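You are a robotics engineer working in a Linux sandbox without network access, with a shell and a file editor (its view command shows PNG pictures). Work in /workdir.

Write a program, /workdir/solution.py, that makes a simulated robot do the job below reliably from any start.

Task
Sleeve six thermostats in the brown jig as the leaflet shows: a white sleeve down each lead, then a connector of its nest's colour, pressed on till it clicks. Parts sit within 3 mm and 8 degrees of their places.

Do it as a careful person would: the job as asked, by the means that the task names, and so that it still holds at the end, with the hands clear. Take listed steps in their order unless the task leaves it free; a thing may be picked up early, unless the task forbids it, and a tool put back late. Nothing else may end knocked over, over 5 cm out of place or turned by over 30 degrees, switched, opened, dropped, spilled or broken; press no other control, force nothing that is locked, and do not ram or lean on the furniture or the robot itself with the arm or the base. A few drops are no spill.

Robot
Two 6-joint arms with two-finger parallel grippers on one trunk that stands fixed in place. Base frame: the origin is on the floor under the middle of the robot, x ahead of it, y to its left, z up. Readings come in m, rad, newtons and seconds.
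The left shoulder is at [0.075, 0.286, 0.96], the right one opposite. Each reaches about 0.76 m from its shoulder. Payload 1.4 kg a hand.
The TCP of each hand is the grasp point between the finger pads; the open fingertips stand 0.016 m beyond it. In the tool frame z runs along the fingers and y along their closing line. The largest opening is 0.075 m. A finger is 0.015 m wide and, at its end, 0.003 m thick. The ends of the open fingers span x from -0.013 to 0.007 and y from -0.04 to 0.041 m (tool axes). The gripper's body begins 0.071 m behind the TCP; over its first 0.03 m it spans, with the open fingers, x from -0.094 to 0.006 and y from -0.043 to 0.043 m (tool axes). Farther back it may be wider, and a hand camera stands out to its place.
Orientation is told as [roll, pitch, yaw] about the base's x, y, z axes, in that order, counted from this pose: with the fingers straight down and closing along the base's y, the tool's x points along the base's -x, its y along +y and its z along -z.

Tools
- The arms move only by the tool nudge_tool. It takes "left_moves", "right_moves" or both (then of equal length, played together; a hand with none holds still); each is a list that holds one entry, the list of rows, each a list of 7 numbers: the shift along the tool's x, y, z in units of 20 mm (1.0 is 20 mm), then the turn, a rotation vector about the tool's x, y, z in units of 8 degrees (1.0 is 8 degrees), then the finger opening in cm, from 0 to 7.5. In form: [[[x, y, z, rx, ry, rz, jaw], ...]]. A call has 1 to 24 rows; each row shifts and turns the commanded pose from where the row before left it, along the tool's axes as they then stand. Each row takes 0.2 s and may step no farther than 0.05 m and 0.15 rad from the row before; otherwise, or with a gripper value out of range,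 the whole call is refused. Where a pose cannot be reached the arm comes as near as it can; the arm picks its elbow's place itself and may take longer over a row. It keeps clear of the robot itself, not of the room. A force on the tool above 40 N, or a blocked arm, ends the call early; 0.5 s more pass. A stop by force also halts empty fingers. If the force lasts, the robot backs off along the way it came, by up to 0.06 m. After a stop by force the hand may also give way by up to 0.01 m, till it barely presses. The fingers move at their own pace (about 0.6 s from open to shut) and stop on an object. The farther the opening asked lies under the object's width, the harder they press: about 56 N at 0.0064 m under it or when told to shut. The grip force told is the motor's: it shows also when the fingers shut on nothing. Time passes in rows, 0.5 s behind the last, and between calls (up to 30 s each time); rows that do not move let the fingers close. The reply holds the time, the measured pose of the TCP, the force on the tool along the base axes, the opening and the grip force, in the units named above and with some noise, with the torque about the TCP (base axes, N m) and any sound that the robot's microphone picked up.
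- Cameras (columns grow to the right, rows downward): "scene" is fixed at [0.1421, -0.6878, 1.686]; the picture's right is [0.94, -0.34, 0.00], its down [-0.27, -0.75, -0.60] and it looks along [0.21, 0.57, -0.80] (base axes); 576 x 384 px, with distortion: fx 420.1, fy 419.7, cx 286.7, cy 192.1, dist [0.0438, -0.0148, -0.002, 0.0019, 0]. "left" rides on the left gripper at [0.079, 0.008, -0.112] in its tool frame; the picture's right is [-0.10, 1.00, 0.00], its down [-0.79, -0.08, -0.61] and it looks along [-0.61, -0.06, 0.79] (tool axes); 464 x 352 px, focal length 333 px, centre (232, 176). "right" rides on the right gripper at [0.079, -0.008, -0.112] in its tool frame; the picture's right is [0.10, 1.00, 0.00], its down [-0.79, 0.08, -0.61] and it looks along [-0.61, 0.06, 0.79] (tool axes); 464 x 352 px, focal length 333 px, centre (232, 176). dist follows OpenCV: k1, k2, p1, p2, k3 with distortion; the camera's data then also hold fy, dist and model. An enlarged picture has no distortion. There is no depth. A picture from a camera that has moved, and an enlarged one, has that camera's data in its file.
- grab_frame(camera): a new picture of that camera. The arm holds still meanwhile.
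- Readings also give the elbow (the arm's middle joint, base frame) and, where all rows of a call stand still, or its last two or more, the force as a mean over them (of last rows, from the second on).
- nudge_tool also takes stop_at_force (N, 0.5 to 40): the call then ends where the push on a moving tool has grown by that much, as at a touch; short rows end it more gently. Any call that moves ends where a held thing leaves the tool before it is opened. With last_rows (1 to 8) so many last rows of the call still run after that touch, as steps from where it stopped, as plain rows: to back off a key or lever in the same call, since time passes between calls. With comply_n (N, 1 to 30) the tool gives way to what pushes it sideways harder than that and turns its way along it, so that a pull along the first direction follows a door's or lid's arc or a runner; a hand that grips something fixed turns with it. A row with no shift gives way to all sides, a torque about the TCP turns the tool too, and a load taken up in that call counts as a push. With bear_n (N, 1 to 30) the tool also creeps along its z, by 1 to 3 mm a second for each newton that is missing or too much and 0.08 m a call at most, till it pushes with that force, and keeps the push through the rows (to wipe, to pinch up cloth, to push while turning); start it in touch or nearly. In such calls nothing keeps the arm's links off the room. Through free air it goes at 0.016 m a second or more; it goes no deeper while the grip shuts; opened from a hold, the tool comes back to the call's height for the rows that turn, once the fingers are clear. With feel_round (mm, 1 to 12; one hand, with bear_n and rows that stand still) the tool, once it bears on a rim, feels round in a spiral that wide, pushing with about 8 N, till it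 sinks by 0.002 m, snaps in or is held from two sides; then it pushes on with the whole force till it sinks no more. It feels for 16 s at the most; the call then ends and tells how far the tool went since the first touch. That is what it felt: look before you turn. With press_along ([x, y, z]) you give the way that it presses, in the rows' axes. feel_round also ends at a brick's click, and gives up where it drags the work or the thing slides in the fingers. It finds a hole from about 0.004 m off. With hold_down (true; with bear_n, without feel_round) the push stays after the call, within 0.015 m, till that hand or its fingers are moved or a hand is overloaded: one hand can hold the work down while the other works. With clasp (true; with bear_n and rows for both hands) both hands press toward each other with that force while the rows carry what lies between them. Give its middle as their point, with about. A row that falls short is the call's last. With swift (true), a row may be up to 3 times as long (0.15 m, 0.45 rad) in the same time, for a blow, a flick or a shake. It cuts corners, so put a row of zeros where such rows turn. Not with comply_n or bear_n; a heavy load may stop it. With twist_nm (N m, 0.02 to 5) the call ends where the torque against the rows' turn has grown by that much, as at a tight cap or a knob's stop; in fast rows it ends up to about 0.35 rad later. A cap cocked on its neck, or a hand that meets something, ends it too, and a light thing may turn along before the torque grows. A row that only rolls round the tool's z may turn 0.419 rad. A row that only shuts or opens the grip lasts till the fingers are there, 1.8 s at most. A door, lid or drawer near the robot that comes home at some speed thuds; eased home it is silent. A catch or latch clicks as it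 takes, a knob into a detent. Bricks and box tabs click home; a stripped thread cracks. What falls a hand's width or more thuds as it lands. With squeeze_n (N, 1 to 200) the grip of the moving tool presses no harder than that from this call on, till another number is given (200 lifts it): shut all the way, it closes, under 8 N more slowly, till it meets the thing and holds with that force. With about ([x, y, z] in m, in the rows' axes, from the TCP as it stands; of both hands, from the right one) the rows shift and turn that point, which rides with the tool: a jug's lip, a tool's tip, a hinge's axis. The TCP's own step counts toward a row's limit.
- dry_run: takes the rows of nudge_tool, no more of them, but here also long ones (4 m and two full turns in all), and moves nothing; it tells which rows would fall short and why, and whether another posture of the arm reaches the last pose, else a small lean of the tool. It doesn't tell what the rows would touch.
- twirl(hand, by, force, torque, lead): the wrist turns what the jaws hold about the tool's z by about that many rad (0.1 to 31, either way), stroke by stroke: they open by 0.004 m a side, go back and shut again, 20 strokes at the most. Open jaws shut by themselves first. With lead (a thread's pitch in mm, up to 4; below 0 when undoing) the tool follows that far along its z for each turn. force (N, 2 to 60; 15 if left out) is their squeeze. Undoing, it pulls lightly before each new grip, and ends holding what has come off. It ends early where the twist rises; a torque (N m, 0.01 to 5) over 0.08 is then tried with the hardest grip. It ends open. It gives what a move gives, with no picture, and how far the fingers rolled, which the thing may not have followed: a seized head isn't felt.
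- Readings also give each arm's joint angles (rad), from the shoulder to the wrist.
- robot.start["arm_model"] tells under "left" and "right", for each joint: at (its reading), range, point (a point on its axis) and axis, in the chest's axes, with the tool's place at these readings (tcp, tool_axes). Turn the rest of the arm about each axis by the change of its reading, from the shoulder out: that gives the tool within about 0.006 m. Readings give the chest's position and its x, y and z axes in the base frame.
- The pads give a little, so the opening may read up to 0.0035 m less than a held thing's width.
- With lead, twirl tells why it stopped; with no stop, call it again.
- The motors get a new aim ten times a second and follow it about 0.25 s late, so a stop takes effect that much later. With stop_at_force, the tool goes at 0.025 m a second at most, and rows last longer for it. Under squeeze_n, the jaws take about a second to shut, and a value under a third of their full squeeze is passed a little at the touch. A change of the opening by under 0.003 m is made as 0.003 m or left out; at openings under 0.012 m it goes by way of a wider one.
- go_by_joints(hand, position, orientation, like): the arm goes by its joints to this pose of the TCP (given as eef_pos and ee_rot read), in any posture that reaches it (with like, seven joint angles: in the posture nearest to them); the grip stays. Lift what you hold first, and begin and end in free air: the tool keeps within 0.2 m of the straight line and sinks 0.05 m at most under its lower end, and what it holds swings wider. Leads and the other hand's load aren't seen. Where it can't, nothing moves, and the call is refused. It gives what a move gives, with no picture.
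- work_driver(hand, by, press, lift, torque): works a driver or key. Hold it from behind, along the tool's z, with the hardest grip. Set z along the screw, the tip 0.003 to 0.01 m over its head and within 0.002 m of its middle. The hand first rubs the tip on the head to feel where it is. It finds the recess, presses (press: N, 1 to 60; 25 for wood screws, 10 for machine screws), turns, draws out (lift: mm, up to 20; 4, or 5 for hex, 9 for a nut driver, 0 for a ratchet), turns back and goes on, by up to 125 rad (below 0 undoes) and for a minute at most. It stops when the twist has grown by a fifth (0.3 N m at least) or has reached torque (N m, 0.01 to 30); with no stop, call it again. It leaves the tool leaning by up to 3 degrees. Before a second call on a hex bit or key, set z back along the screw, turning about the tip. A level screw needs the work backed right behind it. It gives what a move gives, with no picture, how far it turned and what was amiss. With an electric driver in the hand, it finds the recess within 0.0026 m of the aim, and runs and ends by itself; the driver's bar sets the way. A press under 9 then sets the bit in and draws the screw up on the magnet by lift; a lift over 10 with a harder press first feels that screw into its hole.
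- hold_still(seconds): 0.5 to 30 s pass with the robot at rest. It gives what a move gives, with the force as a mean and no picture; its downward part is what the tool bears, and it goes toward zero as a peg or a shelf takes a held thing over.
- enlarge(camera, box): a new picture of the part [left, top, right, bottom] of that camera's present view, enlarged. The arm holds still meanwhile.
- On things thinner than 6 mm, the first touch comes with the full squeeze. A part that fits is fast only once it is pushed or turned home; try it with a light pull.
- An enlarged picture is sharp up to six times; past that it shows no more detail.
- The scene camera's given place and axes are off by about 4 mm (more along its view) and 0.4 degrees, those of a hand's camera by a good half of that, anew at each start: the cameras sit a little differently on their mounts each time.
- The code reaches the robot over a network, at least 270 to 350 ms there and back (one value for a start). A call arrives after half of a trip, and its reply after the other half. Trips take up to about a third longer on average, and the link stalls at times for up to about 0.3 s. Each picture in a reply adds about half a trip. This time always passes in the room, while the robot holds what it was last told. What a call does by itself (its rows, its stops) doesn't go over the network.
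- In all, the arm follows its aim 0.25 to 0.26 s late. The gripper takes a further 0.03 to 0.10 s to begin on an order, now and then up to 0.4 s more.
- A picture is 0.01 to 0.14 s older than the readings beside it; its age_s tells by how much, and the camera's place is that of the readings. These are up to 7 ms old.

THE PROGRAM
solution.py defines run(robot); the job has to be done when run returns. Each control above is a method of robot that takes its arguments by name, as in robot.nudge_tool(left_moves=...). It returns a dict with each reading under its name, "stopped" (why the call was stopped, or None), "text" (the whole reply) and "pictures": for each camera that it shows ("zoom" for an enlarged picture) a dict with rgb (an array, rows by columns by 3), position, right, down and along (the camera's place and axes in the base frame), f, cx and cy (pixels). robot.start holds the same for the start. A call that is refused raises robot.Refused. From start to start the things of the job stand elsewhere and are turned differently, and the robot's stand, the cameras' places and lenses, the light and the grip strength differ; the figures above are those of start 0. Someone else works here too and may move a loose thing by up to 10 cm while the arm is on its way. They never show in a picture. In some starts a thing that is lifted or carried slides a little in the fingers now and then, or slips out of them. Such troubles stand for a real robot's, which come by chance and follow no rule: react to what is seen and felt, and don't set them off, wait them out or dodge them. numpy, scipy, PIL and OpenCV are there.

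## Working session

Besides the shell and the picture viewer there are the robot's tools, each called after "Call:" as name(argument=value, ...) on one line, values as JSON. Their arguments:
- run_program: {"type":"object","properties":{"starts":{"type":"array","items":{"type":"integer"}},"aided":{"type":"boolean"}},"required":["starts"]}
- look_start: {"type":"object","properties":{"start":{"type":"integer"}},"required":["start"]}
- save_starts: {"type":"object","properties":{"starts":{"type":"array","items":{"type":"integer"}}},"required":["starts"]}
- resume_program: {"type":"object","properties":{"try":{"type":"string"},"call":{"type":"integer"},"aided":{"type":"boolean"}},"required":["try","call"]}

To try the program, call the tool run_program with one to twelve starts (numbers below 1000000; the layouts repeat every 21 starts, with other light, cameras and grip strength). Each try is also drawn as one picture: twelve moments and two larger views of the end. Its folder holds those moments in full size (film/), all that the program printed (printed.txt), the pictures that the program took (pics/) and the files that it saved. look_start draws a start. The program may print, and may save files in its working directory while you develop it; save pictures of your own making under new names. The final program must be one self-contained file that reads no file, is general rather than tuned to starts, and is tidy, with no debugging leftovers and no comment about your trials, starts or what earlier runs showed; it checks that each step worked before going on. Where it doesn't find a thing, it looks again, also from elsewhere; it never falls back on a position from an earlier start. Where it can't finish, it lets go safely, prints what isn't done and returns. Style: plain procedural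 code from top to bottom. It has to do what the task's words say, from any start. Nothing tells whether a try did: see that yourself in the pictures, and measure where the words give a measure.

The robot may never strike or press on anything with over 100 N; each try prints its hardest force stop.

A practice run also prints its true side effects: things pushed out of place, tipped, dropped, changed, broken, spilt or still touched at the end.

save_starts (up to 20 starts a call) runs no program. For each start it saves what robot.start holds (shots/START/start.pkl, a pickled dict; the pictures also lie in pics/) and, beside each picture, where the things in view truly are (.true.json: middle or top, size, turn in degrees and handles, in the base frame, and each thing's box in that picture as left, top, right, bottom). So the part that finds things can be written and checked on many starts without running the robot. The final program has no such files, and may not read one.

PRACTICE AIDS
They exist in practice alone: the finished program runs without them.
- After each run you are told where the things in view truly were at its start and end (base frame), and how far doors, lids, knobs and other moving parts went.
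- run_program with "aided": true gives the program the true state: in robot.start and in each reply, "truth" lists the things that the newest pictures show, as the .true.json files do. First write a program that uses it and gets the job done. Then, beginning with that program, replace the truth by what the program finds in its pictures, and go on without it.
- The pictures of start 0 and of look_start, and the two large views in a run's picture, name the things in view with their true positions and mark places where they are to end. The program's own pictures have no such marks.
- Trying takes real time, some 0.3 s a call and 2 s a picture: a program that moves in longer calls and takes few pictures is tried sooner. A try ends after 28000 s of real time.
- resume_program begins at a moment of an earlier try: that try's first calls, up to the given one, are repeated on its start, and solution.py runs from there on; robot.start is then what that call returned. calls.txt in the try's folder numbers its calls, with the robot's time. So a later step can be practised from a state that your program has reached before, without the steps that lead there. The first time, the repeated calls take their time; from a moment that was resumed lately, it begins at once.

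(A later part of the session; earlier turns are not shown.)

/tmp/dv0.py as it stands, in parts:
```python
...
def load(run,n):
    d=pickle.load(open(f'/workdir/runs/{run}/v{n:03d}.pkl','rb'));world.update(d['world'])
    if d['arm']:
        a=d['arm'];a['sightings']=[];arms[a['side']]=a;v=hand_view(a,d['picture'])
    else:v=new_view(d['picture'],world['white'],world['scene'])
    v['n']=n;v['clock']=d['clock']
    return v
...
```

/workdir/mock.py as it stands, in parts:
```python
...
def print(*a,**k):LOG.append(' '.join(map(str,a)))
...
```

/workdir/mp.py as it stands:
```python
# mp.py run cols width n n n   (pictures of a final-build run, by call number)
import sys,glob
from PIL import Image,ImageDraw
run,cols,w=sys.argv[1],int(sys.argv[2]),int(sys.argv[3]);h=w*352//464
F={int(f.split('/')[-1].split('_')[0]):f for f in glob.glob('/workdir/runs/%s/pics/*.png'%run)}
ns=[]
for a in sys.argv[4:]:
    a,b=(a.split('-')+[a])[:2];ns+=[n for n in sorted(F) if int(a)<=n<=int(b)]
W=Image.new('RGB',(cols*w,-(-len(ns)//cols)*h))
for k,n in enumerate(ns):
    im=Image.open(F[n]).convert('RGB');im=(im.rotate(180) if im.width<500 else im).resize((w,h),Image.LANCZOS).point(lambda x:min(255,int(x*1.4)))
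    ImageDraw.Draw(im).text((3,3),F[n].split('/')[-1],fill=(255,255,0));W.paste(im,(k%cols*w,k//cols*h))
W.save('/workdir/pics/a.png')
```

View /workdir/pics/a.png

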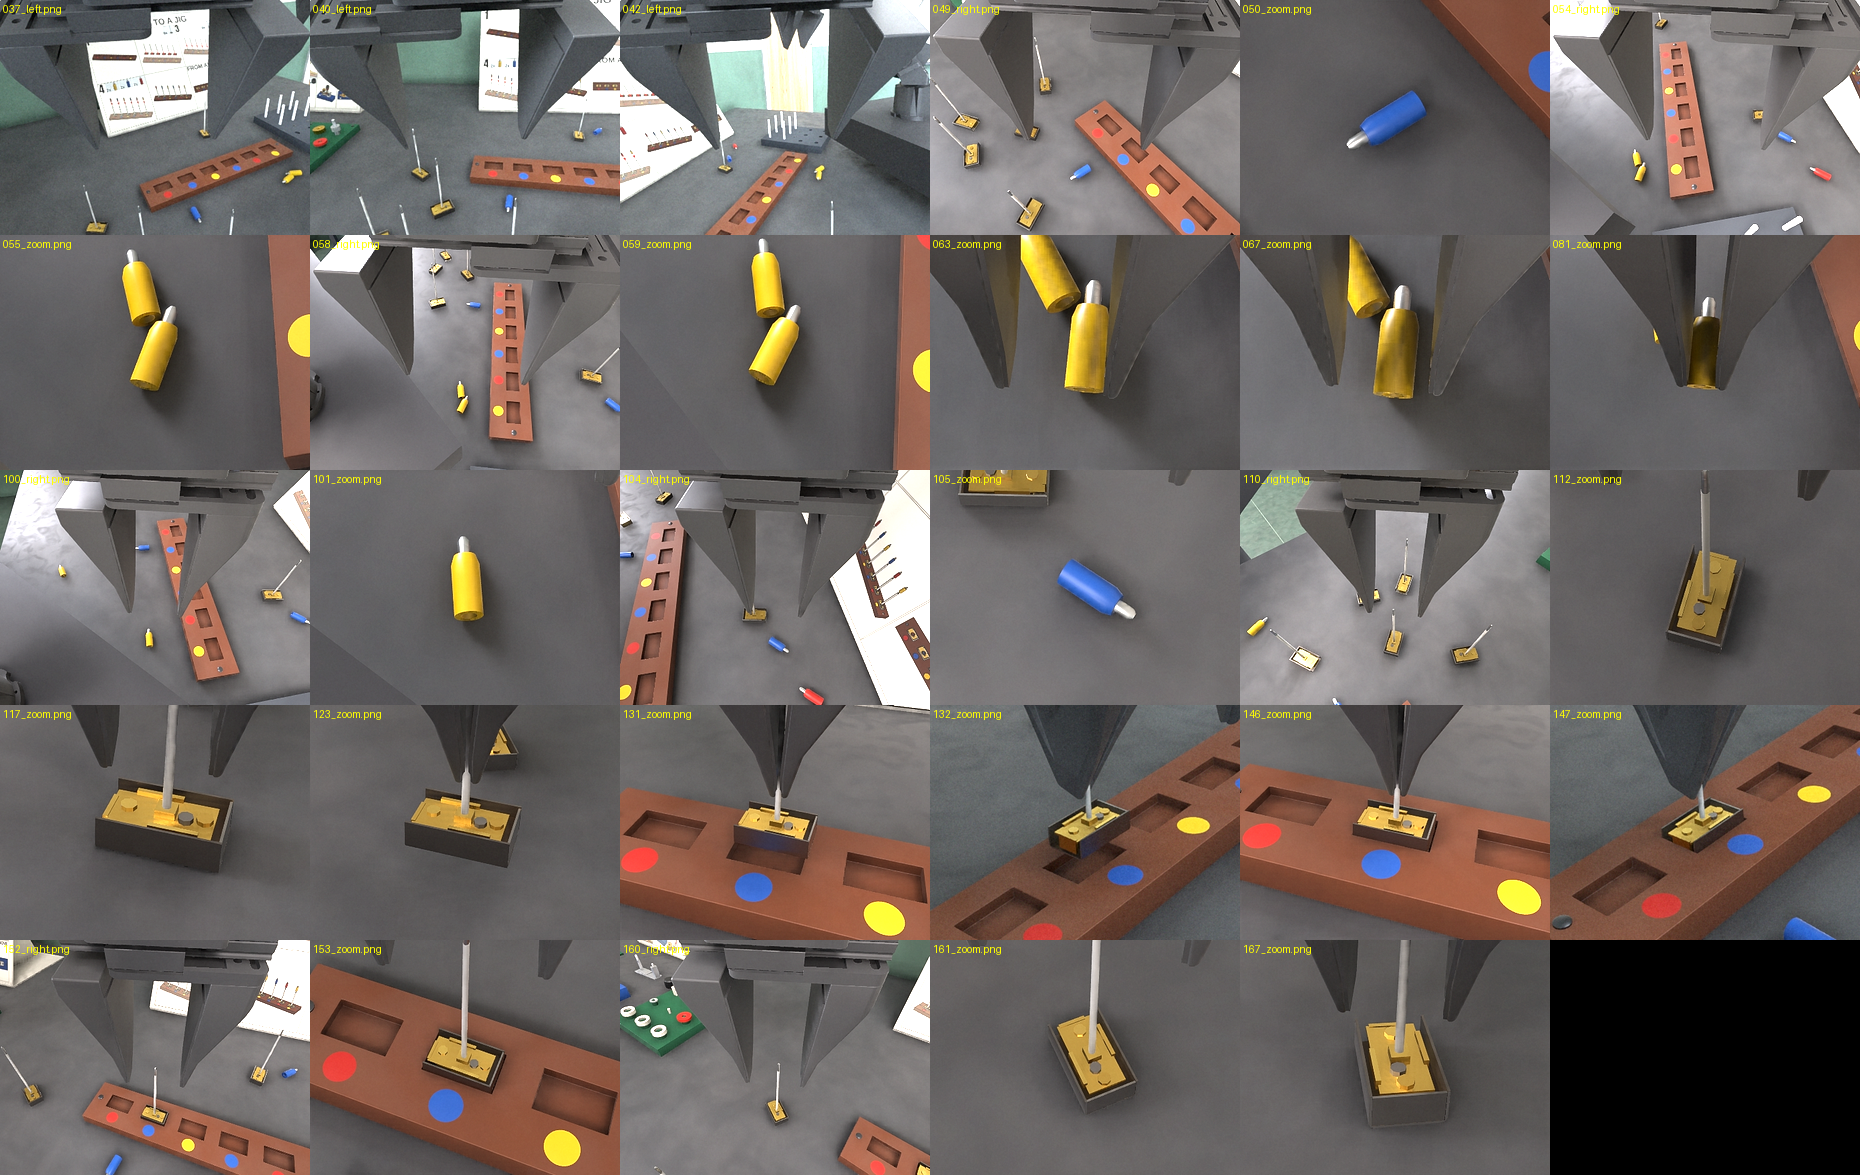

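```bash
cd /workdir && python3 - <<'EOF'
import glob,json,numpy as np
F=sorted((int(f.split('/')[-1].split('_')[0]),f) for f in glob.glob('runs/056_start10511/pics/*.json'))
from PIL import Image
out=[]
for n,f in F:
    if n<170: continue
    d=json.load(open(f));p=np.array(d['position']);a=np.array(d['along'])
    if d['f']>600 and a[2]<-0.3:
        im=np.array(Image.open(f[:-4]+'png').convert('RGB')).astype(float)
        c=(np.array(im.shape[1::-1])/2-[d['cx'],d['cy']])/d['f'];r=a+c[0]*np.array(d['right'])+c[1]*np.array(d['down'])
        t=p+r*(0.745-p[2])/r[2]
        if t[0]<0.27 and t[1]>-0.33: out.append((n,t[:2].round(3).tolist()))
print(out)
EOF
```

```text
[(996, [0.222, -0.128]), (999, [0.224, -0.138]), (1013, [0.224, -0.136])]
```

```bash
cd /workdir && ls runs | tail -14 && cat runs/056_start10511/printed.txt | tail -30 && wc -l solution.py && cmp solution.py solution_final056.py && echo same
```

```text
055_start8418
055_start8419
056_start10500
056_start10502
056_start10503
056_start10506
056_start10507
056_start10508
056_start10510
056_start10511
056_start10512
056_start10513
056_start10515
056_start10520
A step failed: the fingers did not close on the connector
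A step failed: the fingers did not close on the connector
A step failed: the fingers did not close on the connector
Not done: nest 6: connector missing
3089 solution.py
same
```

```bash
cd /workdir && python3 mp.py 056_start10511 6 310 990-1030; cat src/65_plan.py
```

```text
# ---------------------------------------------------------------- choosing poses

# Where a hand's camera sits in the tool's frame, and how far from the tool's z its picture begins.
CAMERA_PLACE, PICTURE_RIM = np.array([0.079, 0, -0.112]), 10 * DEG
WATCHING_JAW = 0.05
# How much wider than a part the fingers may open for it, with the cost of that, by whether the part stands.
SLACKS = {True: ((20 * MM, 0), (14 * MM, 1)), False: ((11 * MM, 0), (5 * MM, 0.7))}


def strain(arm, p, axes):
    """What it costs to work near the joints' stops; infinite out of reach."""
    room = joint_room(arm, p, axes)
    return np.where(room > 0.06, 3 * np.maximum(0.35 - room, 0), np.inf)


def blocked(eyes, spots, balls):
    """For each camera place (rows) and spot (columns), whether one of some balls comes between them."""
    spots = np.reshape(spots, (-1, 1, 3))
    ways, offsets = np.reshape(eyes, (-1, 1, 1, 3)) - spots, balls[:, :3] - spots
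    nearest = np.clip(dot(offsets, ways) / dot(ways, ways), 0, 1)[..., None] * ways
    return (norm(offsets - nearest) - balls[:, 3]).min(-1) < 0.5 * MM


def hidden(eyes, spots, spare):
    """The same for the things on the bench."""
    spots = np.reshape(spots, (-1, 1, 3))
    ways = np.reshape(eyes, (-1, 1, 1, 3)) - spots
    return room_gap(spots + np.linspace(0, 1, 50)[4:, None] ** 2 * ways, spare).min(-1) < 1.5 * MM


def out_of_sight(eyes, part):
    return hidden(eyes, middle_of(part) + 1.5 * MM * UP, [part])[:, 0]


def balls_of(arm, pose, opening):
    middles, radii = arm_balls(arm, pose[0][None], pose[1][None])
    fingers = finger_balls(opening)
    return np.vstack([np.c_[middles[0], radii], np.c_[placed(pose, fingers[:, :3]), fingers[:, 3]]])


def viewpoints(arm, target, elevations, distances, sideways=(0,)):
    """Tool poses that have the target in the free half of the camera's picture, with the ways they look."""
    yaw, elevation, distance, aside = combinations(np.arange(0, 360, 15) * DEG, np.array(elevations) * DEG, distances, sideways)
    axes = tool_axes(yaw, 66 * DEG - elevation)
    sight = dot(axes @ arm["mount"][1], unit(np.array([0, -0.25, 1]) + np.outer(aside, (1, 0, 0)))[:, None])
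    p = target - distance[:, None] * sight - axes @ arm["mount"][0]
    first = posture(arm, *tool_pose(arm))[0]
    cost = strain(arm, p, axes) + 0.25 * norm(posture(arm, p, axes)[0] - first) + abs(aside)
    return p, axes, sight, distance, cost


def likeness(sights, others):
    """How nearly each line of sight repeats one of some others: 0 from 35 degrees apart on, 1 if it is the same."""
    return sum(ramp(sights @ other, np.cos(35 * DEG), 1) for other in others)


def view_for(arm, target, spare=(), unlike=(), margin=0.015, elevation=70 * DEG):
    """A pose above all things from which the camera sees a place well, with its cost; None if there is none."""
    distances = (0.24, 0.28, 0.33, 0.39, 0.46, 0.55)
    p, axes, sight, distance, cost = viewpoints(arm, target, (30, 40, 50, 60, 70), distances, (0, 0.3, -0.3))
    cost = cost + 6 * distance + 4 * abs(np.sin(elevation) + sight[:, 2]) + 3.6 * likeness(sight, unlike)
    cost[lowest_point(arm, p, axes) < CRUISE - 0.025 + margin] = np.inf
    some = np.argsort(cost)[:min(200, np.isfinite(cost).sum())]
    if len(some):
        some = some[np.minimum(*clearance(arm, p[some], axes[some], 0.075, alone=True)) > margin]
    if not len(some):
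        return None
    spots = target + np.array([(0, 0, 0), (9, 9, 0), (9, -9, 0), (-9, 9, 0), (-9, -9, 0)]) * MM
    ends = [end for part in spare if part and part["kind"] == "connector"
            for end in placed(part["frame"], np.outer((0, 0, 24), MM * UP))]
    spots, eyes = np.vstack([spots] + ends), target - distance[some, None] * sight[some]
    total = cost[some] + 0.6 * hidden(eyes, spots, spare).sum(1) + 0.6 * in_line(eyes, target, spare)
    best = some[total.argmin()]
    return total.min(), (p[best], axes[best])


def watch_poses(arm, part, nest, pose, unlike=()):
    """Poses, each with its cost, from which the other hand sees this one fit a part from this pose on; the best first."""
    kind = part["kind"]
    watcher, target = other_arm(arm), work_spots(kind, nest).mean(0)
    drop, elevation, elevations = dict(thermostat=(0.015, 42, (30, 40, 50, 60)), sleeve=(0.09, 28, (5, 12, 20, 30, 40, 50)),
                                       connector=(0.05, 14, (5, 12, 20, 30, 40)))[kind]
    p, axes, sight, distance, cost = viewpoints(watcher, target, elevations, (0.2, 0.25, 0.3, 0.36, 0.43, 0.51, 0.6), (0, 0.35, -0.35))
    cost = cost + 3 * distance + 4 * abs(sight[:, 2] + np.sin(elevation * DEG)) + 3 * likeness(sight, unlike)
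    some = np.flatnonzero(np.isfinite(cost))
    cost[some] += watching_cost(target - distance[some, None] * sight[some], arm, part, nest, pose)
    order = np.argsort(cost)[:np.isfinite(cost).sum()]
    for first in range(0, len(order), 100):
        some = order[first:first + 100]
        gaps = [arms_gap(watcher, p[some], axes[some], WATCHING_JAW, arm, (pose[0] + rise * UP, pose[1])) - 0.012
                for rise in (-drop, 0, 0.06)]
        gaps += clearance(watcher, p[some], axes[some], WATCHING_JAW, alone=True)
        for i in some[np.min(gaps, 0) > 0.015]:
            yield cost[i], (p[i], axes[i])


def in_line(eyes, tip, spare):
    """For each camera place, whether another upright part stands so nearly in line with a lead that it could be taken for it."""
    offsets = np.array([flat(part["frame"][0] - tip) for part in world["parts"]
                        if stands(part) and not part.get("held") and not any(part is other for other in spare)]).reshape(-1, 3)
    return (abs(unit(np.cross(UP, tip - np.reshape(eyes, (-1, 3)))) @ offsets[norm(offsets) < 0.12].T) < 10 * MM).any(1)


def work_spots(kind, nest):
    """What a camera has to see while a part is fitted."""
    if kind == "thermostat":
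        return placed(nest_frame(nest), block((-10, 10), (-5, 5), (20,)))
    return lead_tip(nest) + np.outer((10, -5, -25), MM * UP)


def before_the_paper(eyes, nest):
    """For each camera place, how much of a sleeve that comes down over a nest has the white leaflet behind it (0 to 1)."""
    spots = lead_tip(nest) + np.array([0, 12, 28])[:, None, None] * MM * UP
    beyond = spots + unit(spots - np.reshape(eyes, (-1, 1, 1, 3))) * np.arange(0.02, 0.7, 0.02)[:, None]
    return ((box_gap(beyond, *world["screens"][-1]) < 5 * MM) & (beyond[..., 2] > TABLE - 0.02)).any(2).mean(1)


def own_sight_cost(arm, part, nest, pose):
    """How ill the holding hand's own camera sees the lead."""
    if part["kind"] == "thermostat":
        return 0
    eye, spots, spare = camera_pose(arm, pose)[0], work_spots(part["kind"], nest), [part] + in_nest(nest)
    return (4 * hidden(eye, spots, spare).any() + 3 * in_line(eye, spots[0], spare)[0]
            + 3 * (part["kind"] == "sleeve") * before_the_paper(eye, nest)[0])


def watching_cost(eyes, arm, part, nest, pose):
    """How ill cameras at these places tell what the holding hand's own camera cannot; infinite if they do not see the work."""
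    kind, eyes = part["kind"], np.reshape(eyes, (-1, 3))
    spots, spare = work_spots(kind, nest), [part] + in_nest(nest)
    own, hand = camera_pose(arm, pose)[0], balls_of(arm, pose, WIDTHS[kind])
    apart = abs(np.cross(unit(flat(spots[0] - eyes)), unit(flat(spots[0] - own)))[:, 2])
    blind, cost = (hidden(eyes, spots, spare) | blocked(eyes, spots, hand)).any(1) | (apart < 0.45), 5 * (1 - apart)
    if kind != "thermostat":
        blind |= in_line(eyes, spots[0], spare)
    if kind == "sleeve":
        cost += 3 * before_the_paper(eyes, nest)
    if kind == "connector":
        rim = lead_tip(nest) + 14 * MM * UP + np.outer((-1, 1), CONNECTOR_RADIUS * unit(flat(pose[1][:, 2])))
        blind |= blocked(eyes + 25 * MM * UP, rim, hand).any(1)
    return np.where(blind, np.inf, cost)


def stands(part):
    return part["frame"][1][2, 2] > 0.7


def shows_colour(part):
    """Whether a part is known by its colour; the others are known by a pale streak."""
    return part["kind"] == "connector" or part["kind"] == "thermostat" and stands(part)


def support_under(points):
    """Height of what things at these places lie on."""
    height = TABLE
    for frame, low, high in world["supports"]:
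        inside = local(frame, points)[..., :2]
        height = np.where(np.all((inside > low[:2]) & (inside < high[:2]), -1), frame[0][2], height)
    return height


def floor_under(points):
    """The same for places that may be low beside the jig or the holder."""
    height = support_under(points)
    return np.where(height < points[..., 2] + 3 * MM, height, TABLE)


def tip_depth(axes, opening):
    """How far the lowest corner of the fingertips is under the TCP."""
    ends = axes[..., 2, :] @ (np.array([(-6, 0, 16), (7, 0, 16)]) * MM).T
    return abs(axes[..., 2, 1]) * (opening / 2 + 3 * MM) - ends.min(-1)


def grasps(part, exact):
    """Tool poses in which the fingers lie round a part, what speaks against each, and how wide the part is for them.

    exact asks for those in which the part can be fitted; the others only do to move it about.
    """
    foot, axis, kind = part["frame"][0], part["frame"][1][:, 2], part["kind"]
    if stands(part):
        heights = dict(thermostat=(35, 47, 60, 75, 86), sleeve=(55, 46, 38), connector=(17,))[kind]
        height, yaw, pitch = combinations(np.array(heights) * MM, np.arange(0, 360, 10) * DEG, np.arange(-20, 86, 7.5) * DEG)
        axes = turn(np.cross(UP, axis)) @ tool_axes(yaw, pitch)
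        p, width = foot + height[:, None] * axis, np.full(len(height), WIDTHS[kind])
        # A sleeve that is gripped low can jam in its hole.
        off_best = 120 * (height[0] - height) + 3 * (height < 40 * MM) if kind == "sleeve" else 25 * (height - height[0])
        cost = off_best + 1.5 * abs(pitch - 22 * DEG)
    else:
        any_how, across = kind == "connector" and not exact, unit(np.cross(UP, axis))
        places = dict(thermostat=(35, 23, 45, 55, 72), sleeve=(33, 27, 21), connector=(15.5, 12) + (6, 19) * any_how)[kind]
        # Fingers that come down off centre roll a connector away from a wall.
        place, way, pitch, lean, aside = combinations(np.array(places) * MM, (0, np.pi), np.arange(-45, 61, 7.5) * DEG,
                                                      np.array((0, 12, -12) + (24, -24) * (not exact)) * DEG,
                                                      np.array((0,) + (2, -2, 4.5, -4.5) * any_how) * MM)
        cost = 100 * abs(place - place[0]) * (kind != "thermostat") + abs(pitch + 15 * DEG) + 20 * lean ** 2 + 700 * abs(aside)
        spot, width = foot + np.outer(place, axis) + np.outer(aside, across), np.full(len(cost), WIDTHS[kind])
        axes = turn(lean[:, None] * unit(flat(axis))) @ tool_axes(heading(axis) + way, pitch)
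        if any_how:
            aside, way, pitch = combinations(np.arange(-4, 5, 2) * MM, (np.pi / 2, -np.pi / 2), np.arange(-30, 41, 10) * DEG)
            spot = np.vstack([spot, foot + CONNECTOR_LENGTH / 2 * axis + np.outer(aside, across)])
            axes = np.vstack([axes, tool_axes(heading(axis) + way, pitch)])
            cost, width = np.r_[cost, 2.5 + 200 * abs(aside) + abs(pitch)], np.r_[width, np.full(len(aside), CONNECTOR_LENGTH)]
        p = spot - 13 * MM * axes[..., 2]
        floor = floor_under(spot) + 0.5 * MM + tip_depth(axes, width + 5 * MM)
        higher = np.maximum(floor - p[:, 2], -2 * MM / abs(axes[:, 2, 2]))
        # Leaning fingers rise along themselves, so that the part stays midway between them.
        upward = unit(UP - axes[:, 2, 1:2] * axes[:, :, 1])
        p = p + upward * (higher / upward[:, 2])[:, None]
        cost = cost + np.where(higher < 6 * MM, 400 * np.maximum(higher - 1.5 * MM, 0), np.inf)
        if kind == "thermostat":
            fingers = finger_balls(WIDTHS[kind] + 5 * MM)
            tips = p[:, None] + fingers[:, :3] @ axes.transpose(0, 2, 1)
            cost[np.min([rod_gap(tips, *case) - fingers[:, 3] for case in rods_of(part)[1:]], (0, 2)) < 0] = np.inf
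        if near_a_step(middle_of(part)):
            cost = cost + 2.5 * out_of_sight(p + 5 * MM * UP + axes @ CAMERA_PLACE, part)
    cost = cost + sum(2.5 * ramp(np.sum(axes * tried, (1, 2)), 2.7, 3) for tried in part.get("tried", []))
    if exact:
        eye = p + axes @ CAMERA_PLACE - foot
        elevation = np.arcsin(unit(eye) @ axis)
        # The camera has to see a thermostat's case, and the lead under a sleeve or a connector.
        lowest = -eye - 21 * MM * (kind != "thermostat") * axis
        to_rim = np.arctan2(-dot(lowest, axes[..., 0]), dot(lowest, axes[..., 2])) - PICTURE_RIM
        if kind == "thermostat":
            cost = cost + 1.5 * ramp(-elevation, -34 * DEG, -24 * DEG)
            cost[(to_rim < 5 * DEG) | (elevation < 24 * DEG) | (not stands(part))] = np.inf
        else:
            cost = cost + 1.5 * ramp(-to_rim, -4 * DEG, 0)
            cost[(to_rim < 0.5 * DEG) | (elevation > 58 * DEG) | (dot(foot - p, axes[..., 0]) < 0)] = np.inf
    return p, axes, cost, width


def crowding(arm, p, axes, opening, spare, lifts):
    """What it costs to have the hand near things in this pose and above it; infinite if it is too near."""
    lifts = np.array(lifts) * MM
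    near, far = clearance(arm, p + lifts[:, None] * UP, np.array([axes] * len(lifts)), opening, spare, alone=True)
    if near.min() < 1.2 * MM or far.min() < 4 * MM:
        return np.inf
    return 0.25 * max(5 - near[1:].min() / MM, 0) + 0.12 * max(15 - far.min() / MM, 0)


def goal_strain(arm, grips, goals, rise):
    """What it costs to bring a part down to each goal (columns) with each grip (rows)."""
    p, axes = tool_for(goals, (grips[0][:, None], grips[1][:, None]))
    return goals[2] + strain(arm, p, axes) + strain(arm, p + rise * UP, axes)


def free_grasps(arm, part, p, axes, cost, width):
    """The numbers of the cheapest grasps that have room for the hand, a few hundred at most."""
    order, free = np.argsort(cost)[:np.isfinite(cost).sum()], []
    for first in range(0, len(order), 200):
        for size in np.unique(width) if len(free) < 150 else []:
            some = order[first:first + 200][width[order[first:first + 200]] == size]
            if len(some):
                near, far = clearance(arm, p[some] + 2 * MM * UP, axes[some], size + SLACKS[stands(part)][-1][0], [part], True)
                free += list(some[(near > 1.2 * MM) & (far > 4 * MM)])
    return np.array(free, int)


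def choose_move(part, goals, rise, exact=True, sides=SIDES, judge=None):
    """The best way to bring a part to one of the goals (origins, axes, costs), coming down to it by rise.

    judge(arm, pose, number) may add a cost for coming in to a goal in a pose. Returns the arm, the pose and the opening
    with which it takes the part, how it then has it, and the goal; or None.
    """
    held, options = part.get("held"), []
    if held:
        grips, width = (part["grip"][0][None], part["grip"][1][None]), [arms[held]["width"]]
    else:
        p, axes, cost, width = grasps(part, exact)
        grips = grip_of((p, axes), part)
    for side in [held] if held else sides:
        start, some = np.zeros(1), np.zeros(1, int)
        if not held:
            start = cost + strain(arms[side], p, axes) + strain(arms[side], p + 0.025 * UP, axes)
            if len(goals[2]) < 10:
                start[np.isinf(goal_strain(arms[side], grips, goals, rise).min(1))] = np.inf
            some = free_grasps(arms[side], part, p, axes, start, width)
        if len(some):
            total = start[some, None] + goal_strain(arms[side], (grips[0][some], grips[1][some]), goals, rise)
            options += [(total[i, j], side, some[i], j) for i, j in np.argwhere(np.isfinite(total))]
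    best, takes, misses, checks = (np.inf, None), {}, {}, 0
    for total, side, i, j in sorted(options):
        if total >= best[0] or checks > (250 if best[0] < total + 3 else 1200):
            break
        if misses.get((side, i), 0) > (400 if held else 15):
            continue
        arm, grip = dict(arms[side], load=None), (grips[0][i], grips[1][i])
        if (side, i) not in takes:
            checks += 1
            takes[side, i] = (0, 0) if held else min(
                (crowding(arm, p[i], axes[i], width[i] + slack, [part], (2, 6, 25, 55, 90)) + extra, width[i] + slack)
                for slack, extra in SLACKS[stands(part)])
        total += takes[side, i][0]
        if total < best[0]:
            checks += 1
            there = tool_for((goals[0][j], goals[1][j]), grip)
            total += crowding(arm, *there, max(width[i] + 0.009, 0.016), [part], (2, 6, 30, 60, 90))
            over = (there[0] + (rise - 2 * MM) * UP, there[1])
            total += judge(arms[side], over, j) if judge and total < best[0] else 0
            misses[side, i] = misses.get((side, i), 0) + 1
            if total < best[0]:
                best = (total, dict(arm=arms[side], grip=grip, opening=takes[side, i][1], width=width[i], cost=total, goal=j,
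                                    frame=(goals[0][j], goals[1][j]), over=over, pose=None if held else (p[i], axes[i])))
    return best[1]


def nest_frame(nest):
    """Where a thermostat is to sit: its screw toward the end of the jig that the leaflet shows it facing."""
    return placed(world["jig"], (0, NEST_Y[nest], NEST_FLOOR - JIG_TOP)), world["jig"][1] @ yawed(-90 * DEG)


def lead_tip(nest):
    return nest_frame(nest)[0] + LEAD_TOP * UP


def fitted_frame(kind, nest):
    foot, axes = nest_frame(nest)
    return foot + dict(thermostat=0, sleeve=SLEEVE_FOOT, connector=LEAD_TOP - CONNECTOR_DEPTH)[kind] * UP, axes


def fitting_goals(part, nests, costs=None):
    """The frames in which a part may be let go at these nests, as choose_move takes them; how high it has to come in over
    them; and the nest of each."""
    kind = part["kind"]
    nest, yaw = combinations(nests, [0] if kind == "thermostat" else np.arange(0, 360, 7.5) * DEG)
    feet = np.array([fitted_frame(kind, i)[0] for i in nest])
    if kind == "sleeve":
        feet[:, 2] += 3 * MM if "hole" in part else 50 * MM
    rise = 15 * MM + (0 if kind == "thermostat" else lead_tip(0)[2] - feet[0, 2])
    return (feet, nest_frame(0)[1] @ yawed(yaw), np.zeros(len(nest)) if costs is None else costs[nest]), rise, nest


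def brushing_cost(part, nest, pose):
    """What speaks against fingers that end close by the other leads: the hand's lean is corrected as it goes down."""
    fingers = finger_balls(0.016)
    gap = parts_gap(placed(pose, fingers[:, :3]), [part] + in_nest(nest)) - fingers[:, 3]
    return 3 * ramp(-gap.min(), -15 * MM, -3 * MM)


def plan_fitting(part, nests, costs, failures=(), sides=SIDES):
    """The best way to bring a part to one of these nests so that it can be fitted and watched; None if there is none.

    failures holds the moves that did not work before.
    """
    goals, rise, nest_of = fitting_goals(part, nests, costs)
    judged = []

    def like(arm, pose, nest, move, angle):
        return move["arm"] is arm and move["nest"] == nest and norm(turn_of(pose[1] @ move["over"][1].T)) < angle

    def judge(arm, pose, number):
        nest = nest_of[number]
        known = [move["cost"] for move in judged if like(arm, pose, nest, move, 16 * DEG)]
        if not known:
            known = [next(watch_poses(arm, part, nest, pose), [10])[0] if len(judged) < 40 else 10]
            judged.append(dict(arm=arm, nest=nest, over=pose, cost=known[0]))
        again = sum((move["nest"] == nest) + like(arm, pose, nest, move, 25 * DEG) for move in failures)
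        end = (pose[0] - rise * UP, pose[1])
        pressing = pressing_cost(arm, end, nest) if part["kind"] == "connector" else 0
        return max(known[0] - 3, 0) + own_sight_cost(arm, part, nest, pose) + brushing_cost(part, nest, end) + pressing + again

    move = choose_move(part, goals, rise, True, sides, judge)
    return move and dict(move, nest=nest_of[move["goal"]])


def when_jig_is_full(function, *arguments):
    """What a function gives if all thermostats stand in the jig with their sleeves and connectors."""
    parts = world["parts"]
    world["parts"] = loose("connector") + [dict(kind=kind, frame=fitted_frame(kind, nest), nest=nest)
                                           for nest in range(6) for kind in ("thermostat", "sleeve")]
    try:
        return function(*arguments)
    finally:
        world["parts"] = parts


def onward_cost(part, frames, nests):
    """For level frames on the bench, about what it would cost to fit the part from there."""
    example = dict(part, frame=(frames[0][0], frames[1][0]), tried=[])
    fallen = part["kind"] == "thermostat" and not stands(example)
    p, axes, cost, _ = grasps(example, not fallen)
    if fallen:
        # It can be stood up by a hand that leans toward its case.
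        some = np.flatnonzero((axes[:, :, 2] @ example["frame"][1][:, 2] < -0.55) & (cost < 2))
    else:
        some = np.flatnonzero(cost < (np.inf if stands(example) else 1.2))[::11 if stands(example) else 1]
    grips, cost = grip_of((p[some], axes[some]), example), cost[some]
    p, axes = tool_for(frames, (grips[0][:, None], grips[1][:, None]))
    goals, rise, _ = fitting_goals(part, nests)
    best, each = np.full(len(frames[0]), 12.0), np.arange(len(frames[0]))
    for arm in arms.values():
        total = (cost + (5 if fallen else goal_strain(arm, grips, goals, rise).min(1)))[:, None] + strain(arm, p, axes)
        i = total.argmin(0)
        far = clearance(dict(arm, load=None), p[i, each], axes[i, each], 0.02, [part], True)[1]
        best = np.minimum(best, total[i, each] + 6 * ramp(-far, -0.03, 0))
    return best


def bench_goals(part, nests):
    """Free places to which a part may be moved, with what it would cost to fit it from there.

    A fallen thermostat is stood up, or else laid so that it can be.
    """
    kind, fallen = part["kind"], not stands(dict(frame=part["origin"] if part.get("held") else part["frame"]))
    xs = np.r_[np.arange(-0.22, -0.06, 0.035), 0.07, 0.105]
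    spots = placed(world["jig"], grid(xs, np.arange(-0.16, 0.3, 0.045), TABLE - JIG_TOP)).reshape(-1, 3)
    others = np.array([middle_of(other) for other in world["parts"] if other is not part and not other.get("held")] + [UP])
    room = np.minimum(norm(flat(spots[:, None] - others)).min(1) - 15 * MM,
                      np.min([box_gap(spots + height * UP, *box) for box in world["boxes"] for height in (0.01, 0.06)], 0))
    ways = dict(thermostat=[np.eye(3)] + [FALLEN] * fallen, sleeve=[LYING if fallen else np.eye(3)], connector=[LYING])[kind]
    goals = []
    for way in ways:
        lying = way[2, 2] < 0.5
        needed = 50 * MM if kind == "sleeve" or way is FALLEN else 30 * MM
        i, yaw = combinations(np.flatnonzero(room > needed), np.arange(0, 360, 30) * DEG)
        axes, middle = yawed(yaw) @ way, 0.4 * LEAD_TOP * UP if way is FALLEN else MIDDLES[kind]
        feet = spots[i] + lying * ((LYING_HEIGHTS[kind] + 3 * MM) * UP - axes @ middle)
        if len(i):
            arguments = (part, (feet, axes), nests)
            onward = when_jig_is_full(onward_cost, *arguments) if kind == "connector" else onward_cost(*arguments)
            goals.append((feet, axes, 1.5 * onward + 30 * np.maximum(0.06 - room[i], 0) + norm(spots[i] - middle_of(part))))
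    if not goals:
        raise Trouble("there is no free place on the bench")
    return tuple(map(np.concatenate, zip(*goals)))
```

View /workdir/pics/a.png

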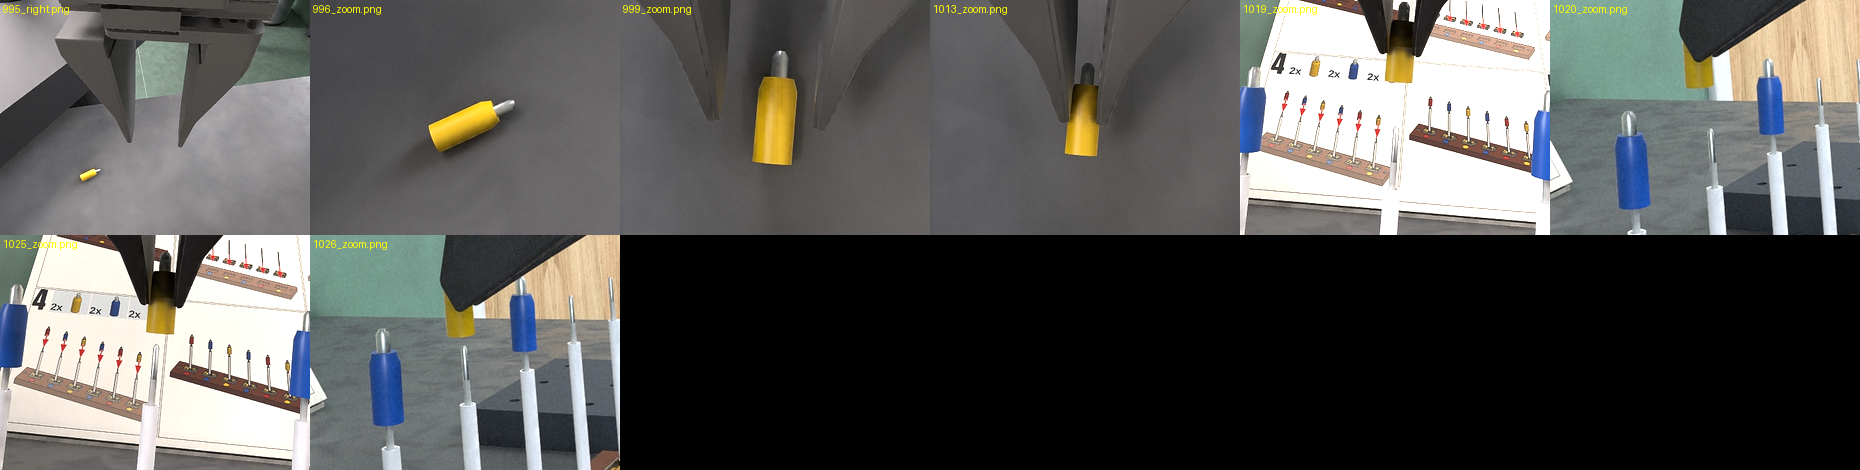

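```bash
cd /workdir && cat mp.py; ls runs/056_start10511 | head; ls runs/056_start10511/pics | wc -l; wc -l runs/056_start10511/calls.txt; sed -n 985,1040p runs/056_start10511/calls.txt | cut -c1-200
```

```text
# mp.py run cols width n n n   (pictures of a final-build run, by call number)
import sys,glob
from PIL import Image,ImageDraw
run,cols,w=sys.argv[1],int(sys.argv[2]),int(sys.argv[3]);h=w*352//464
F={int(f.split('/')[-1].split('_')[0]):f for f in glob.glob('/workdir/runs/%s/pics/*.png'%run)}
ns=[]
for a in sys.argv[4:]:
    a,b=(a.split('-')+[a])[:2];ns+=[n for n in sorted(F) if int(a)<=n<=int(b)]
W=Image.new('RGB',(cols*w,-(-len(ns)//cols)*h))
for k,n in enumerate(ns):
    im=Image.open(F[n]).convert('RGB');im=(im.rotate(180) if im.width<500 else im).resize((w,h),Image.LANCZOS).point(lambda x:min(255,int(x*1.4)))
    ImageDraw.Draw(im).text((3,3),F[n].split('/')[-1],fill=(255,255,0));W.paste(im,(k%cols*w,k//cols*h))
W.save('/workdir/pics/a.png')
calls.txt
film
film.png
pics
printed.txt
solution.py
838
1471 runs/056_start10511/calls.txt
985 1684.0 s enlarge
986 1686.3 s nudge_tool
987 1686.7 s enlarge
988 1688.2 s nudge_tool
989 1689.5 s nudge_tool
990 1690.8 s nudge_tool
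991 1692.1 s nudge_tool
992 1693.5 s nudge_tool
993 1694.8 s nudge_tool
994 1696.0 s nudge_tool
995 1697.5 s nudge_tool
996 1698.8 s nudge_tool
997 1700.1 s nudge_tool
998 1701.3 s nudge_tool
999 1702.6 s nudge_tool
1000 1703.9 s nudge_tool
1001 1705.8 s nudge_tool
1002 1708.6 s nudge_tool
1003 1708.9 s grab_frame
1004 1709.5 s enlarge
1005 1715.1 s nudge_tool
1006 1716.8 s nudge_tool
1007 1717.2 s grab_frame
1008 1717.8 s enlarge
1009 1721.1 s nudge_tool
1010 1726.0 s nudge_tool
1011 1727.7 s nudge_tool
1012 1728.0 s grab_frame
1013 1728.7 s enlarge
1014 1731.8 s nudge_tool
1015 1735.5 s nudge_tool
1016 1738.6 s nudge_tool
1017 1738.9 s enlarge
1018 1740.7 s nudge_tool
1019 1742.0 s nudge_tool
1020 1743.3 s nudge_tool
1021 1744.6 s nudge_tool
1022 1745.9 s nudge_tool
1023 1747.2 s nudge_tool
1024 1748.5 s nudge_tool
1025 1749.8 s nudge_tool
1026 1752.3 s nudge_tool
1027 1752.6 s enlarge
1028 1756.2 s nudge_tool
1029 1761.5 s nudge_tool
1030 1764.5 s nudge_tool
1031 1765.8 s nudge_tool
1032 1767.1 s nudge_tool
1033 1768.3 s nudge_tool
1034 1769.6 s nudge_tool
1035 1770.9 s nudge_tool
1036 1772.2 s nudge_tool
1037 1773.5 s nudge_tool
1038 1774.8 s nudge_tool
1039 1776.1 s nudge_tool
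1040 1778.8 s nudge_tool
```

```bash
cd /workdir && ls runs/056_start10511/pics | tail -20; cat runs/056_start10511/pics/995_right.json 2>/dev/null | head -c 800; echo; cat src/90_job.py
```

```text
948_zoom.json
948_zoom.png
951_right.json
951_right.png
952_zoom.json
952_zoom.png
956_right.json
956_right.png
957_zoom.json
957_zoom.png
962_zoom.json
962_zoom.png
976_zoom.json
976_zoom.png
995_right.json
995_right.png
996_zoom.json
996_zoom.png
999_zoom.json
999_zoom.png
{"position": [0.3623, -0.177, 1.0399], "right": [-0.8376, -0.5463, -0.0046], "down": [-0.4446, 0.6768, 0.5867], "along": [-0.3174, 0.4934, -0.8098], "f": 332.9, "cx": 232.0, "cy": 176.0, "age_s": 0.053}


# ---------------------------------------------------------------- the job

MOST_TRIES = 7


def open_nests(kind, colour=None):
    """The nests that are ready for a part of this kind, and for a connector, of this colour."""
    return [nest for nest in range(6) if len(in_nest(nest)) == KINDS.index(kind)
            and (kind != "connector" or colour in (None, world["colours"][nest]))]


def nests_for(part):
    """The nests that will need a part like this one; all if it is one too many."""
    return [nest for nest in range(6) if not in_nest(nest, part["kind"])
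            and (part["kind"] != "connector" or world["colours"][nest] == part["colour"])] or list(range(6))


def candidates(kind):
    return [part for part in loose(kind) if open_nests(kind, part.get("colour")) and part.get("fails", 0) < MOST_TRIES]


def lacking(kind):
    """Whether too few parts of this kind, or connectors of some colour, are known that may yet be fitted."""
    wanted = [world["colours"][nest] * (kind == "connector") for nest in range(6) if not in_nest(nest, kind)]
    known = [part["colour"] if kind == "connector" else "" for part in loose(kind) if part.get("fails", 0) < MOST_TRIES]
    return any(wanted.count(colour) > known.count(colour) for colour in wanted)


def inspect(part, arm=None):
    """Look closely at a part with the hand that is given, or with the one that gets there best."""
    if part.get("fails", 0) > 2:
        part.pop("hole", None)
    how = examine_holder if "hole" in part else examine if shows_colour(part) else examine_rod
    how(arm or best_eye(middle_of(part), [part]), part)


def plan_and_take(part, plan):
    """Take a part as plan(sides) chooses, after a fresh look with the hand that does it. Returns the move, or None."""
    fresh = not part.get("examined")
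    if fresh:
        inspect(part)
    move = plan(SIDES)
    if move and not (fresh and move["arm"]["side"] == part["examined"]):
        inspect(part, move["arm"])
        move = plan([move["arm"]["side"]])
    if move:
        log("TAKE", part["kind"], part.get("colour"), move["arm"]["side"], "cost", move["cost"], "pitch", pitch_of(move["pose"][1]) / DEG, "grip", local(part["frame"], move["pose"][0]) / MM, move["opening"] / MM) #dbg
        grasp(part, move)
        lift(move["arm"], part)
    return move


def put_away(part):
    """Put a held part on a free place from which it is easy to fit; or else back where it came from; or else straight down."""
    arm = arms[part["held"]]
    part["stuck"] = part.get("stuck", 0) + 1
    if part["stuck"] > 3:
        lower(arm, np.zeros(3), tool_pose(arm)[0], 0.4, 3 * MM)
        ease_off(arm)
        let_go(arm, part, carried(tool_pose(arm), part["grip"]))
        return
    move = choose_move(part, bench_goals(part, nests_for(part)), 0.02) if part["stuck"] < 3 else None
    log("ASIDE", part["kind"], move and move["frame"][0] * 1000) #dbg
    set_down(arm, part, move["frame"] if move else part["origin"])
    if move:
        part.update(moves=part.get("moves", 0) + 1, tried=[])


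def move_aside(part):
    """Move a part to a better place. Tells whether there was a way to."""
    if plan_and_take(part, lambda sides: choose_move(part, bench_goals(part, nests_for(part)), 0.02, False, sides)):
        put_away(part)
        return True
    return False


def in_the_way(part):
    """Whether a connector has to be moved before the thermostats stand in the jig."""
    if support_under(middle_of(part)) == JIG_TOP:
        return True
    if by_the_jig(part) > 0.14 or part.get("moves"):
        return False
    if not part.get("examined"):
        inspect(part)
    move = when_jig_is_full(choose_move, part, *fitting_goals(part, nests_for(part))[:2])
    return move is None or move["cost"] > 2.5


def clear_the_jig():
    """Move the connectors that lie on the jig or close by it. Returns what it costs to fill each nest before the rest are gone."""
    costs = np.zeros(6)
    for part in sorted(loose("connector"), key=by_the_jig):
        if any(part is other for other in world["parts"]) and not part.get("harmless"):
            part["hitches"] = part.get("hitches", 0) + 1
            if part["hitches"] <= MOST_TRIES:
                part["harmless"] = not in_the_way(part)
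                if part["harmless"] or move_aside(part):
                    continue
                part.update(hitches=part["hitches"] - 0.5, examined=None)
            distances = norm(flat(np.array([nest_frame(nest)[0] for nest in range(6)]) - middle_of(part)))
            on_jig = support_under(middle_of(part)) == JIG_TOP
            costs += np.where(on_jig & (distances < 30 * MM), np.inf, 6 * ramp(-distances, -0.15, -0.05))
    return costs


def next_part(kind):
    """The part to work on: the nearest that has given least trouble, or of the sleeves in the holder, the one that is best
    brought to the farthest nest."""
    def difficulty(sleeve):
        move = plan_fitting(sleeve, open_nests(kind)[:1], np.zeros(6))
        return (move["cost"] if move else 20) + 5 * by_the_jig(sleeve) + 3 * sleeve.get("fails", 0)

    parts = sorted(candidates(kind), key=lambda one: by_the_jig(one) + 0.3 * one.get("fails", 0)
                   - one.get("moves", 0) * (kind == "thermostat"))
    return min([part for part in parts[:4] if "hole" in part], key=difficulty) if "hole" in parts[0] else parts[0]


def fit_next(kind):
    """Fit one more part of a kind, or bring one nearer to that. Tells whether there was one to work on."""
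    costs = clear_the_jig() if kind == "thermostat" else np.zeros(6)
    if not candidates(kind) or np.isinf(costs[open_nests(kind)]).all():
        return False
    part = next_part(kind)
    part["fails"] = part.get("fails", 0) + 1
    nests = open_nests(kind, part.get("colour"))
    limit = 5 + 2 * part.get("moves", 0) + part["fails"] + costs[nests].min()
    choices = [nests]
    if "hole" in part:
        # The nest that lies farthest from the holder comes first: not every sleeve can be brought to it.
        choices, limit, costs = [nests[:1], nests], np.inf, 2.0 * (np.arange(6) != nests[0])

    def plan(sides):
        moves = (plan_fitting(part, some, costs, sides=sides) for some in choices if part["kind"] == kind)
        return next((move for move in moves if move and move["cost"] < limit), None)

    if plan_and_take(part, plan):
        fit(part, nests, costs)
    elif part["kind"] == kind and "hole" not in part and move_aside(part):
        part["fails"] -= 0.5
    return True


def empty_the_hands():
    """After a mishap, put down what is held. What has slipped out right over its nest may have dropped into place."""
    for part in [part for part in world["parts"] if part.get("held")]:
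        arm = arms[part["held"]]
        foot = carried(tool_pose(arm), part["grip"])[0]
        below = [nest for nest in open_nests(part["kind"], part.get("colour")) if norm(flat(lead_tip(nest) - foot)) < 8 * MM]
        if "nest" in part:
            leave_fitted(part, part["nest"])
        elif arm["load"] is not None:
            put_away(part)
        elif below:
            log("LOST over its nest", part["kind"], foot * 1000) #dbg
            leave_fitted(part, below[0])
        else:
            log("LOST", part["kind"], foot * 1000) #dbg
            forget(part)
            let_go(arm, part, (flat(foot) + TABLE * UP, np.eye(3)))


def search(kind):
    """Look for missing parts: in the holder, then with the scene camera, then all over the bench with the hands' cameras,
    beginning where the last one got lost. Tells whether they were found."""
    log("SEARCH", kind) #dbg
    last = ([world["jig"][0]] + [middle_of(part) for part in world["forgotten"] if part["kind"] == kind])[-1]
    places = placed(world["jig"], grid((-0.24, -0.12, 0, 0.12, 0.27), (-0.4, -0.2, 0, 0.2, 0.38), TABLE - JIG_TOP)).reshape(-1, 3)
    checked = []

    def look_over(views):
        if kind in PALE:
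            follow_streaks(views, kind, checked)

    if kind == "sleeve":
        attempt(recount_sleeves)
    if lacking(kind):
        attempt(look_over, survey())
    for place in sorted([flat(last) + TABLE * UP, *places], key=lambda one: norm(one - last)):
        if lacking(kind) and room_gap((place + 0.03 * UP)[None], world["parts"])[0] > 0:
            attempt(lambda: look_over([go_and_look(best_eye(place), place, elevation=55 * DEG)]))
    return not lacking(kind)


def attempt(function, *arguments):
    """Tells whether a step went through. A fit that fails to compute counts like any other mishap."""
    try:
        function(*arguments)
        return True
    except (Trouble, ValueError, IndexError, cv2.error) as trouble:
        if not isinstance(trouble, Trouble): log("NUMERIC", traceback.format_exc()) #dbg
        log("TROUBLE:", trouble) #dbg
        print("A step failed:", trouble)
        return False


def next_step(progress):
    """Do what is most pressing: clear up after a mishap, check what was just fitted, look for what is missing, or fit more.

    progress counts for each kind how often it was sought in vain, and lists the stages before which all nests are checked anew.
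    """
    empty_the_hands()
    while world["doubted"]:
        nest = world["doubted"].pop()
        if in_nest(nest):
            verify(nest)
    slack = [part for nest in range(6) for part in in_nest(nest, "connector") if not part["good"] and part["fails"] < MOST_TRIES]
    missing = [kind for kind in KINDS if lacking(kind) and progress[kind] < 1]
    kinds = [kind for kind in KINDS if open_nests(kind) and progress[kind] < 3]
    if kinds and kinds[0] != progress.get("stage"): progress["stage"] = kinds[0]; checkpoint(kinds[0]) #dbg
    stage = (kinds + ["end"])[0]
    if slack:
        press_again(slack[0])
    elif stage in progress["checks"] and not missing:
        progress["checks"].remove(stage)
        world["doubted"] = set(range(6))
    elif missing or kinds:
        if missing or not fit_next(kinds[0]):
            kind = (missing or kinds)[0]
            progress[kind] += 1
            progress[kind] -= 0.8 * search(kind)
    else:
        progress["over"] = True


def do_job():
    progress = dict(dict.fromkeys(KINDS, 0), checks=["sleeve", "end"], over=False)
    for _ in range(200):
        if not progress["over"]:
            attempt(next_step, progress)


def stand_back():
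    empty_the_hands()
    for arm in arms.values():
        park(arm)


def report():
    undone = ["nest %d: %s %s" % (nest + 1, kind, "not rightly fitted" if in_nest(nest, kind) else "missing")
              for nest in range(6) for kind in KINDS if not any(part["good"] for part in in_nest(nest, kind))]
    print("Not done: " + "; ".join(undone) if undone else "All six thermostats are sleeved and have their connectors.")


def run(robot):
    wake_up(robot)
    steps = [(calibrate_hand, arm) for arm in arms.values()] + [(find_bench,), (survey,)]
    steps += [(true_up, arm) for arm in arms.values()] + [(see_all_dots,)]
    if all(any(attempt(*one) for _ in range(3)) for one in steps):
        do_job()
    any(attempt(stand_back) for _ in range(4))
    report()
```

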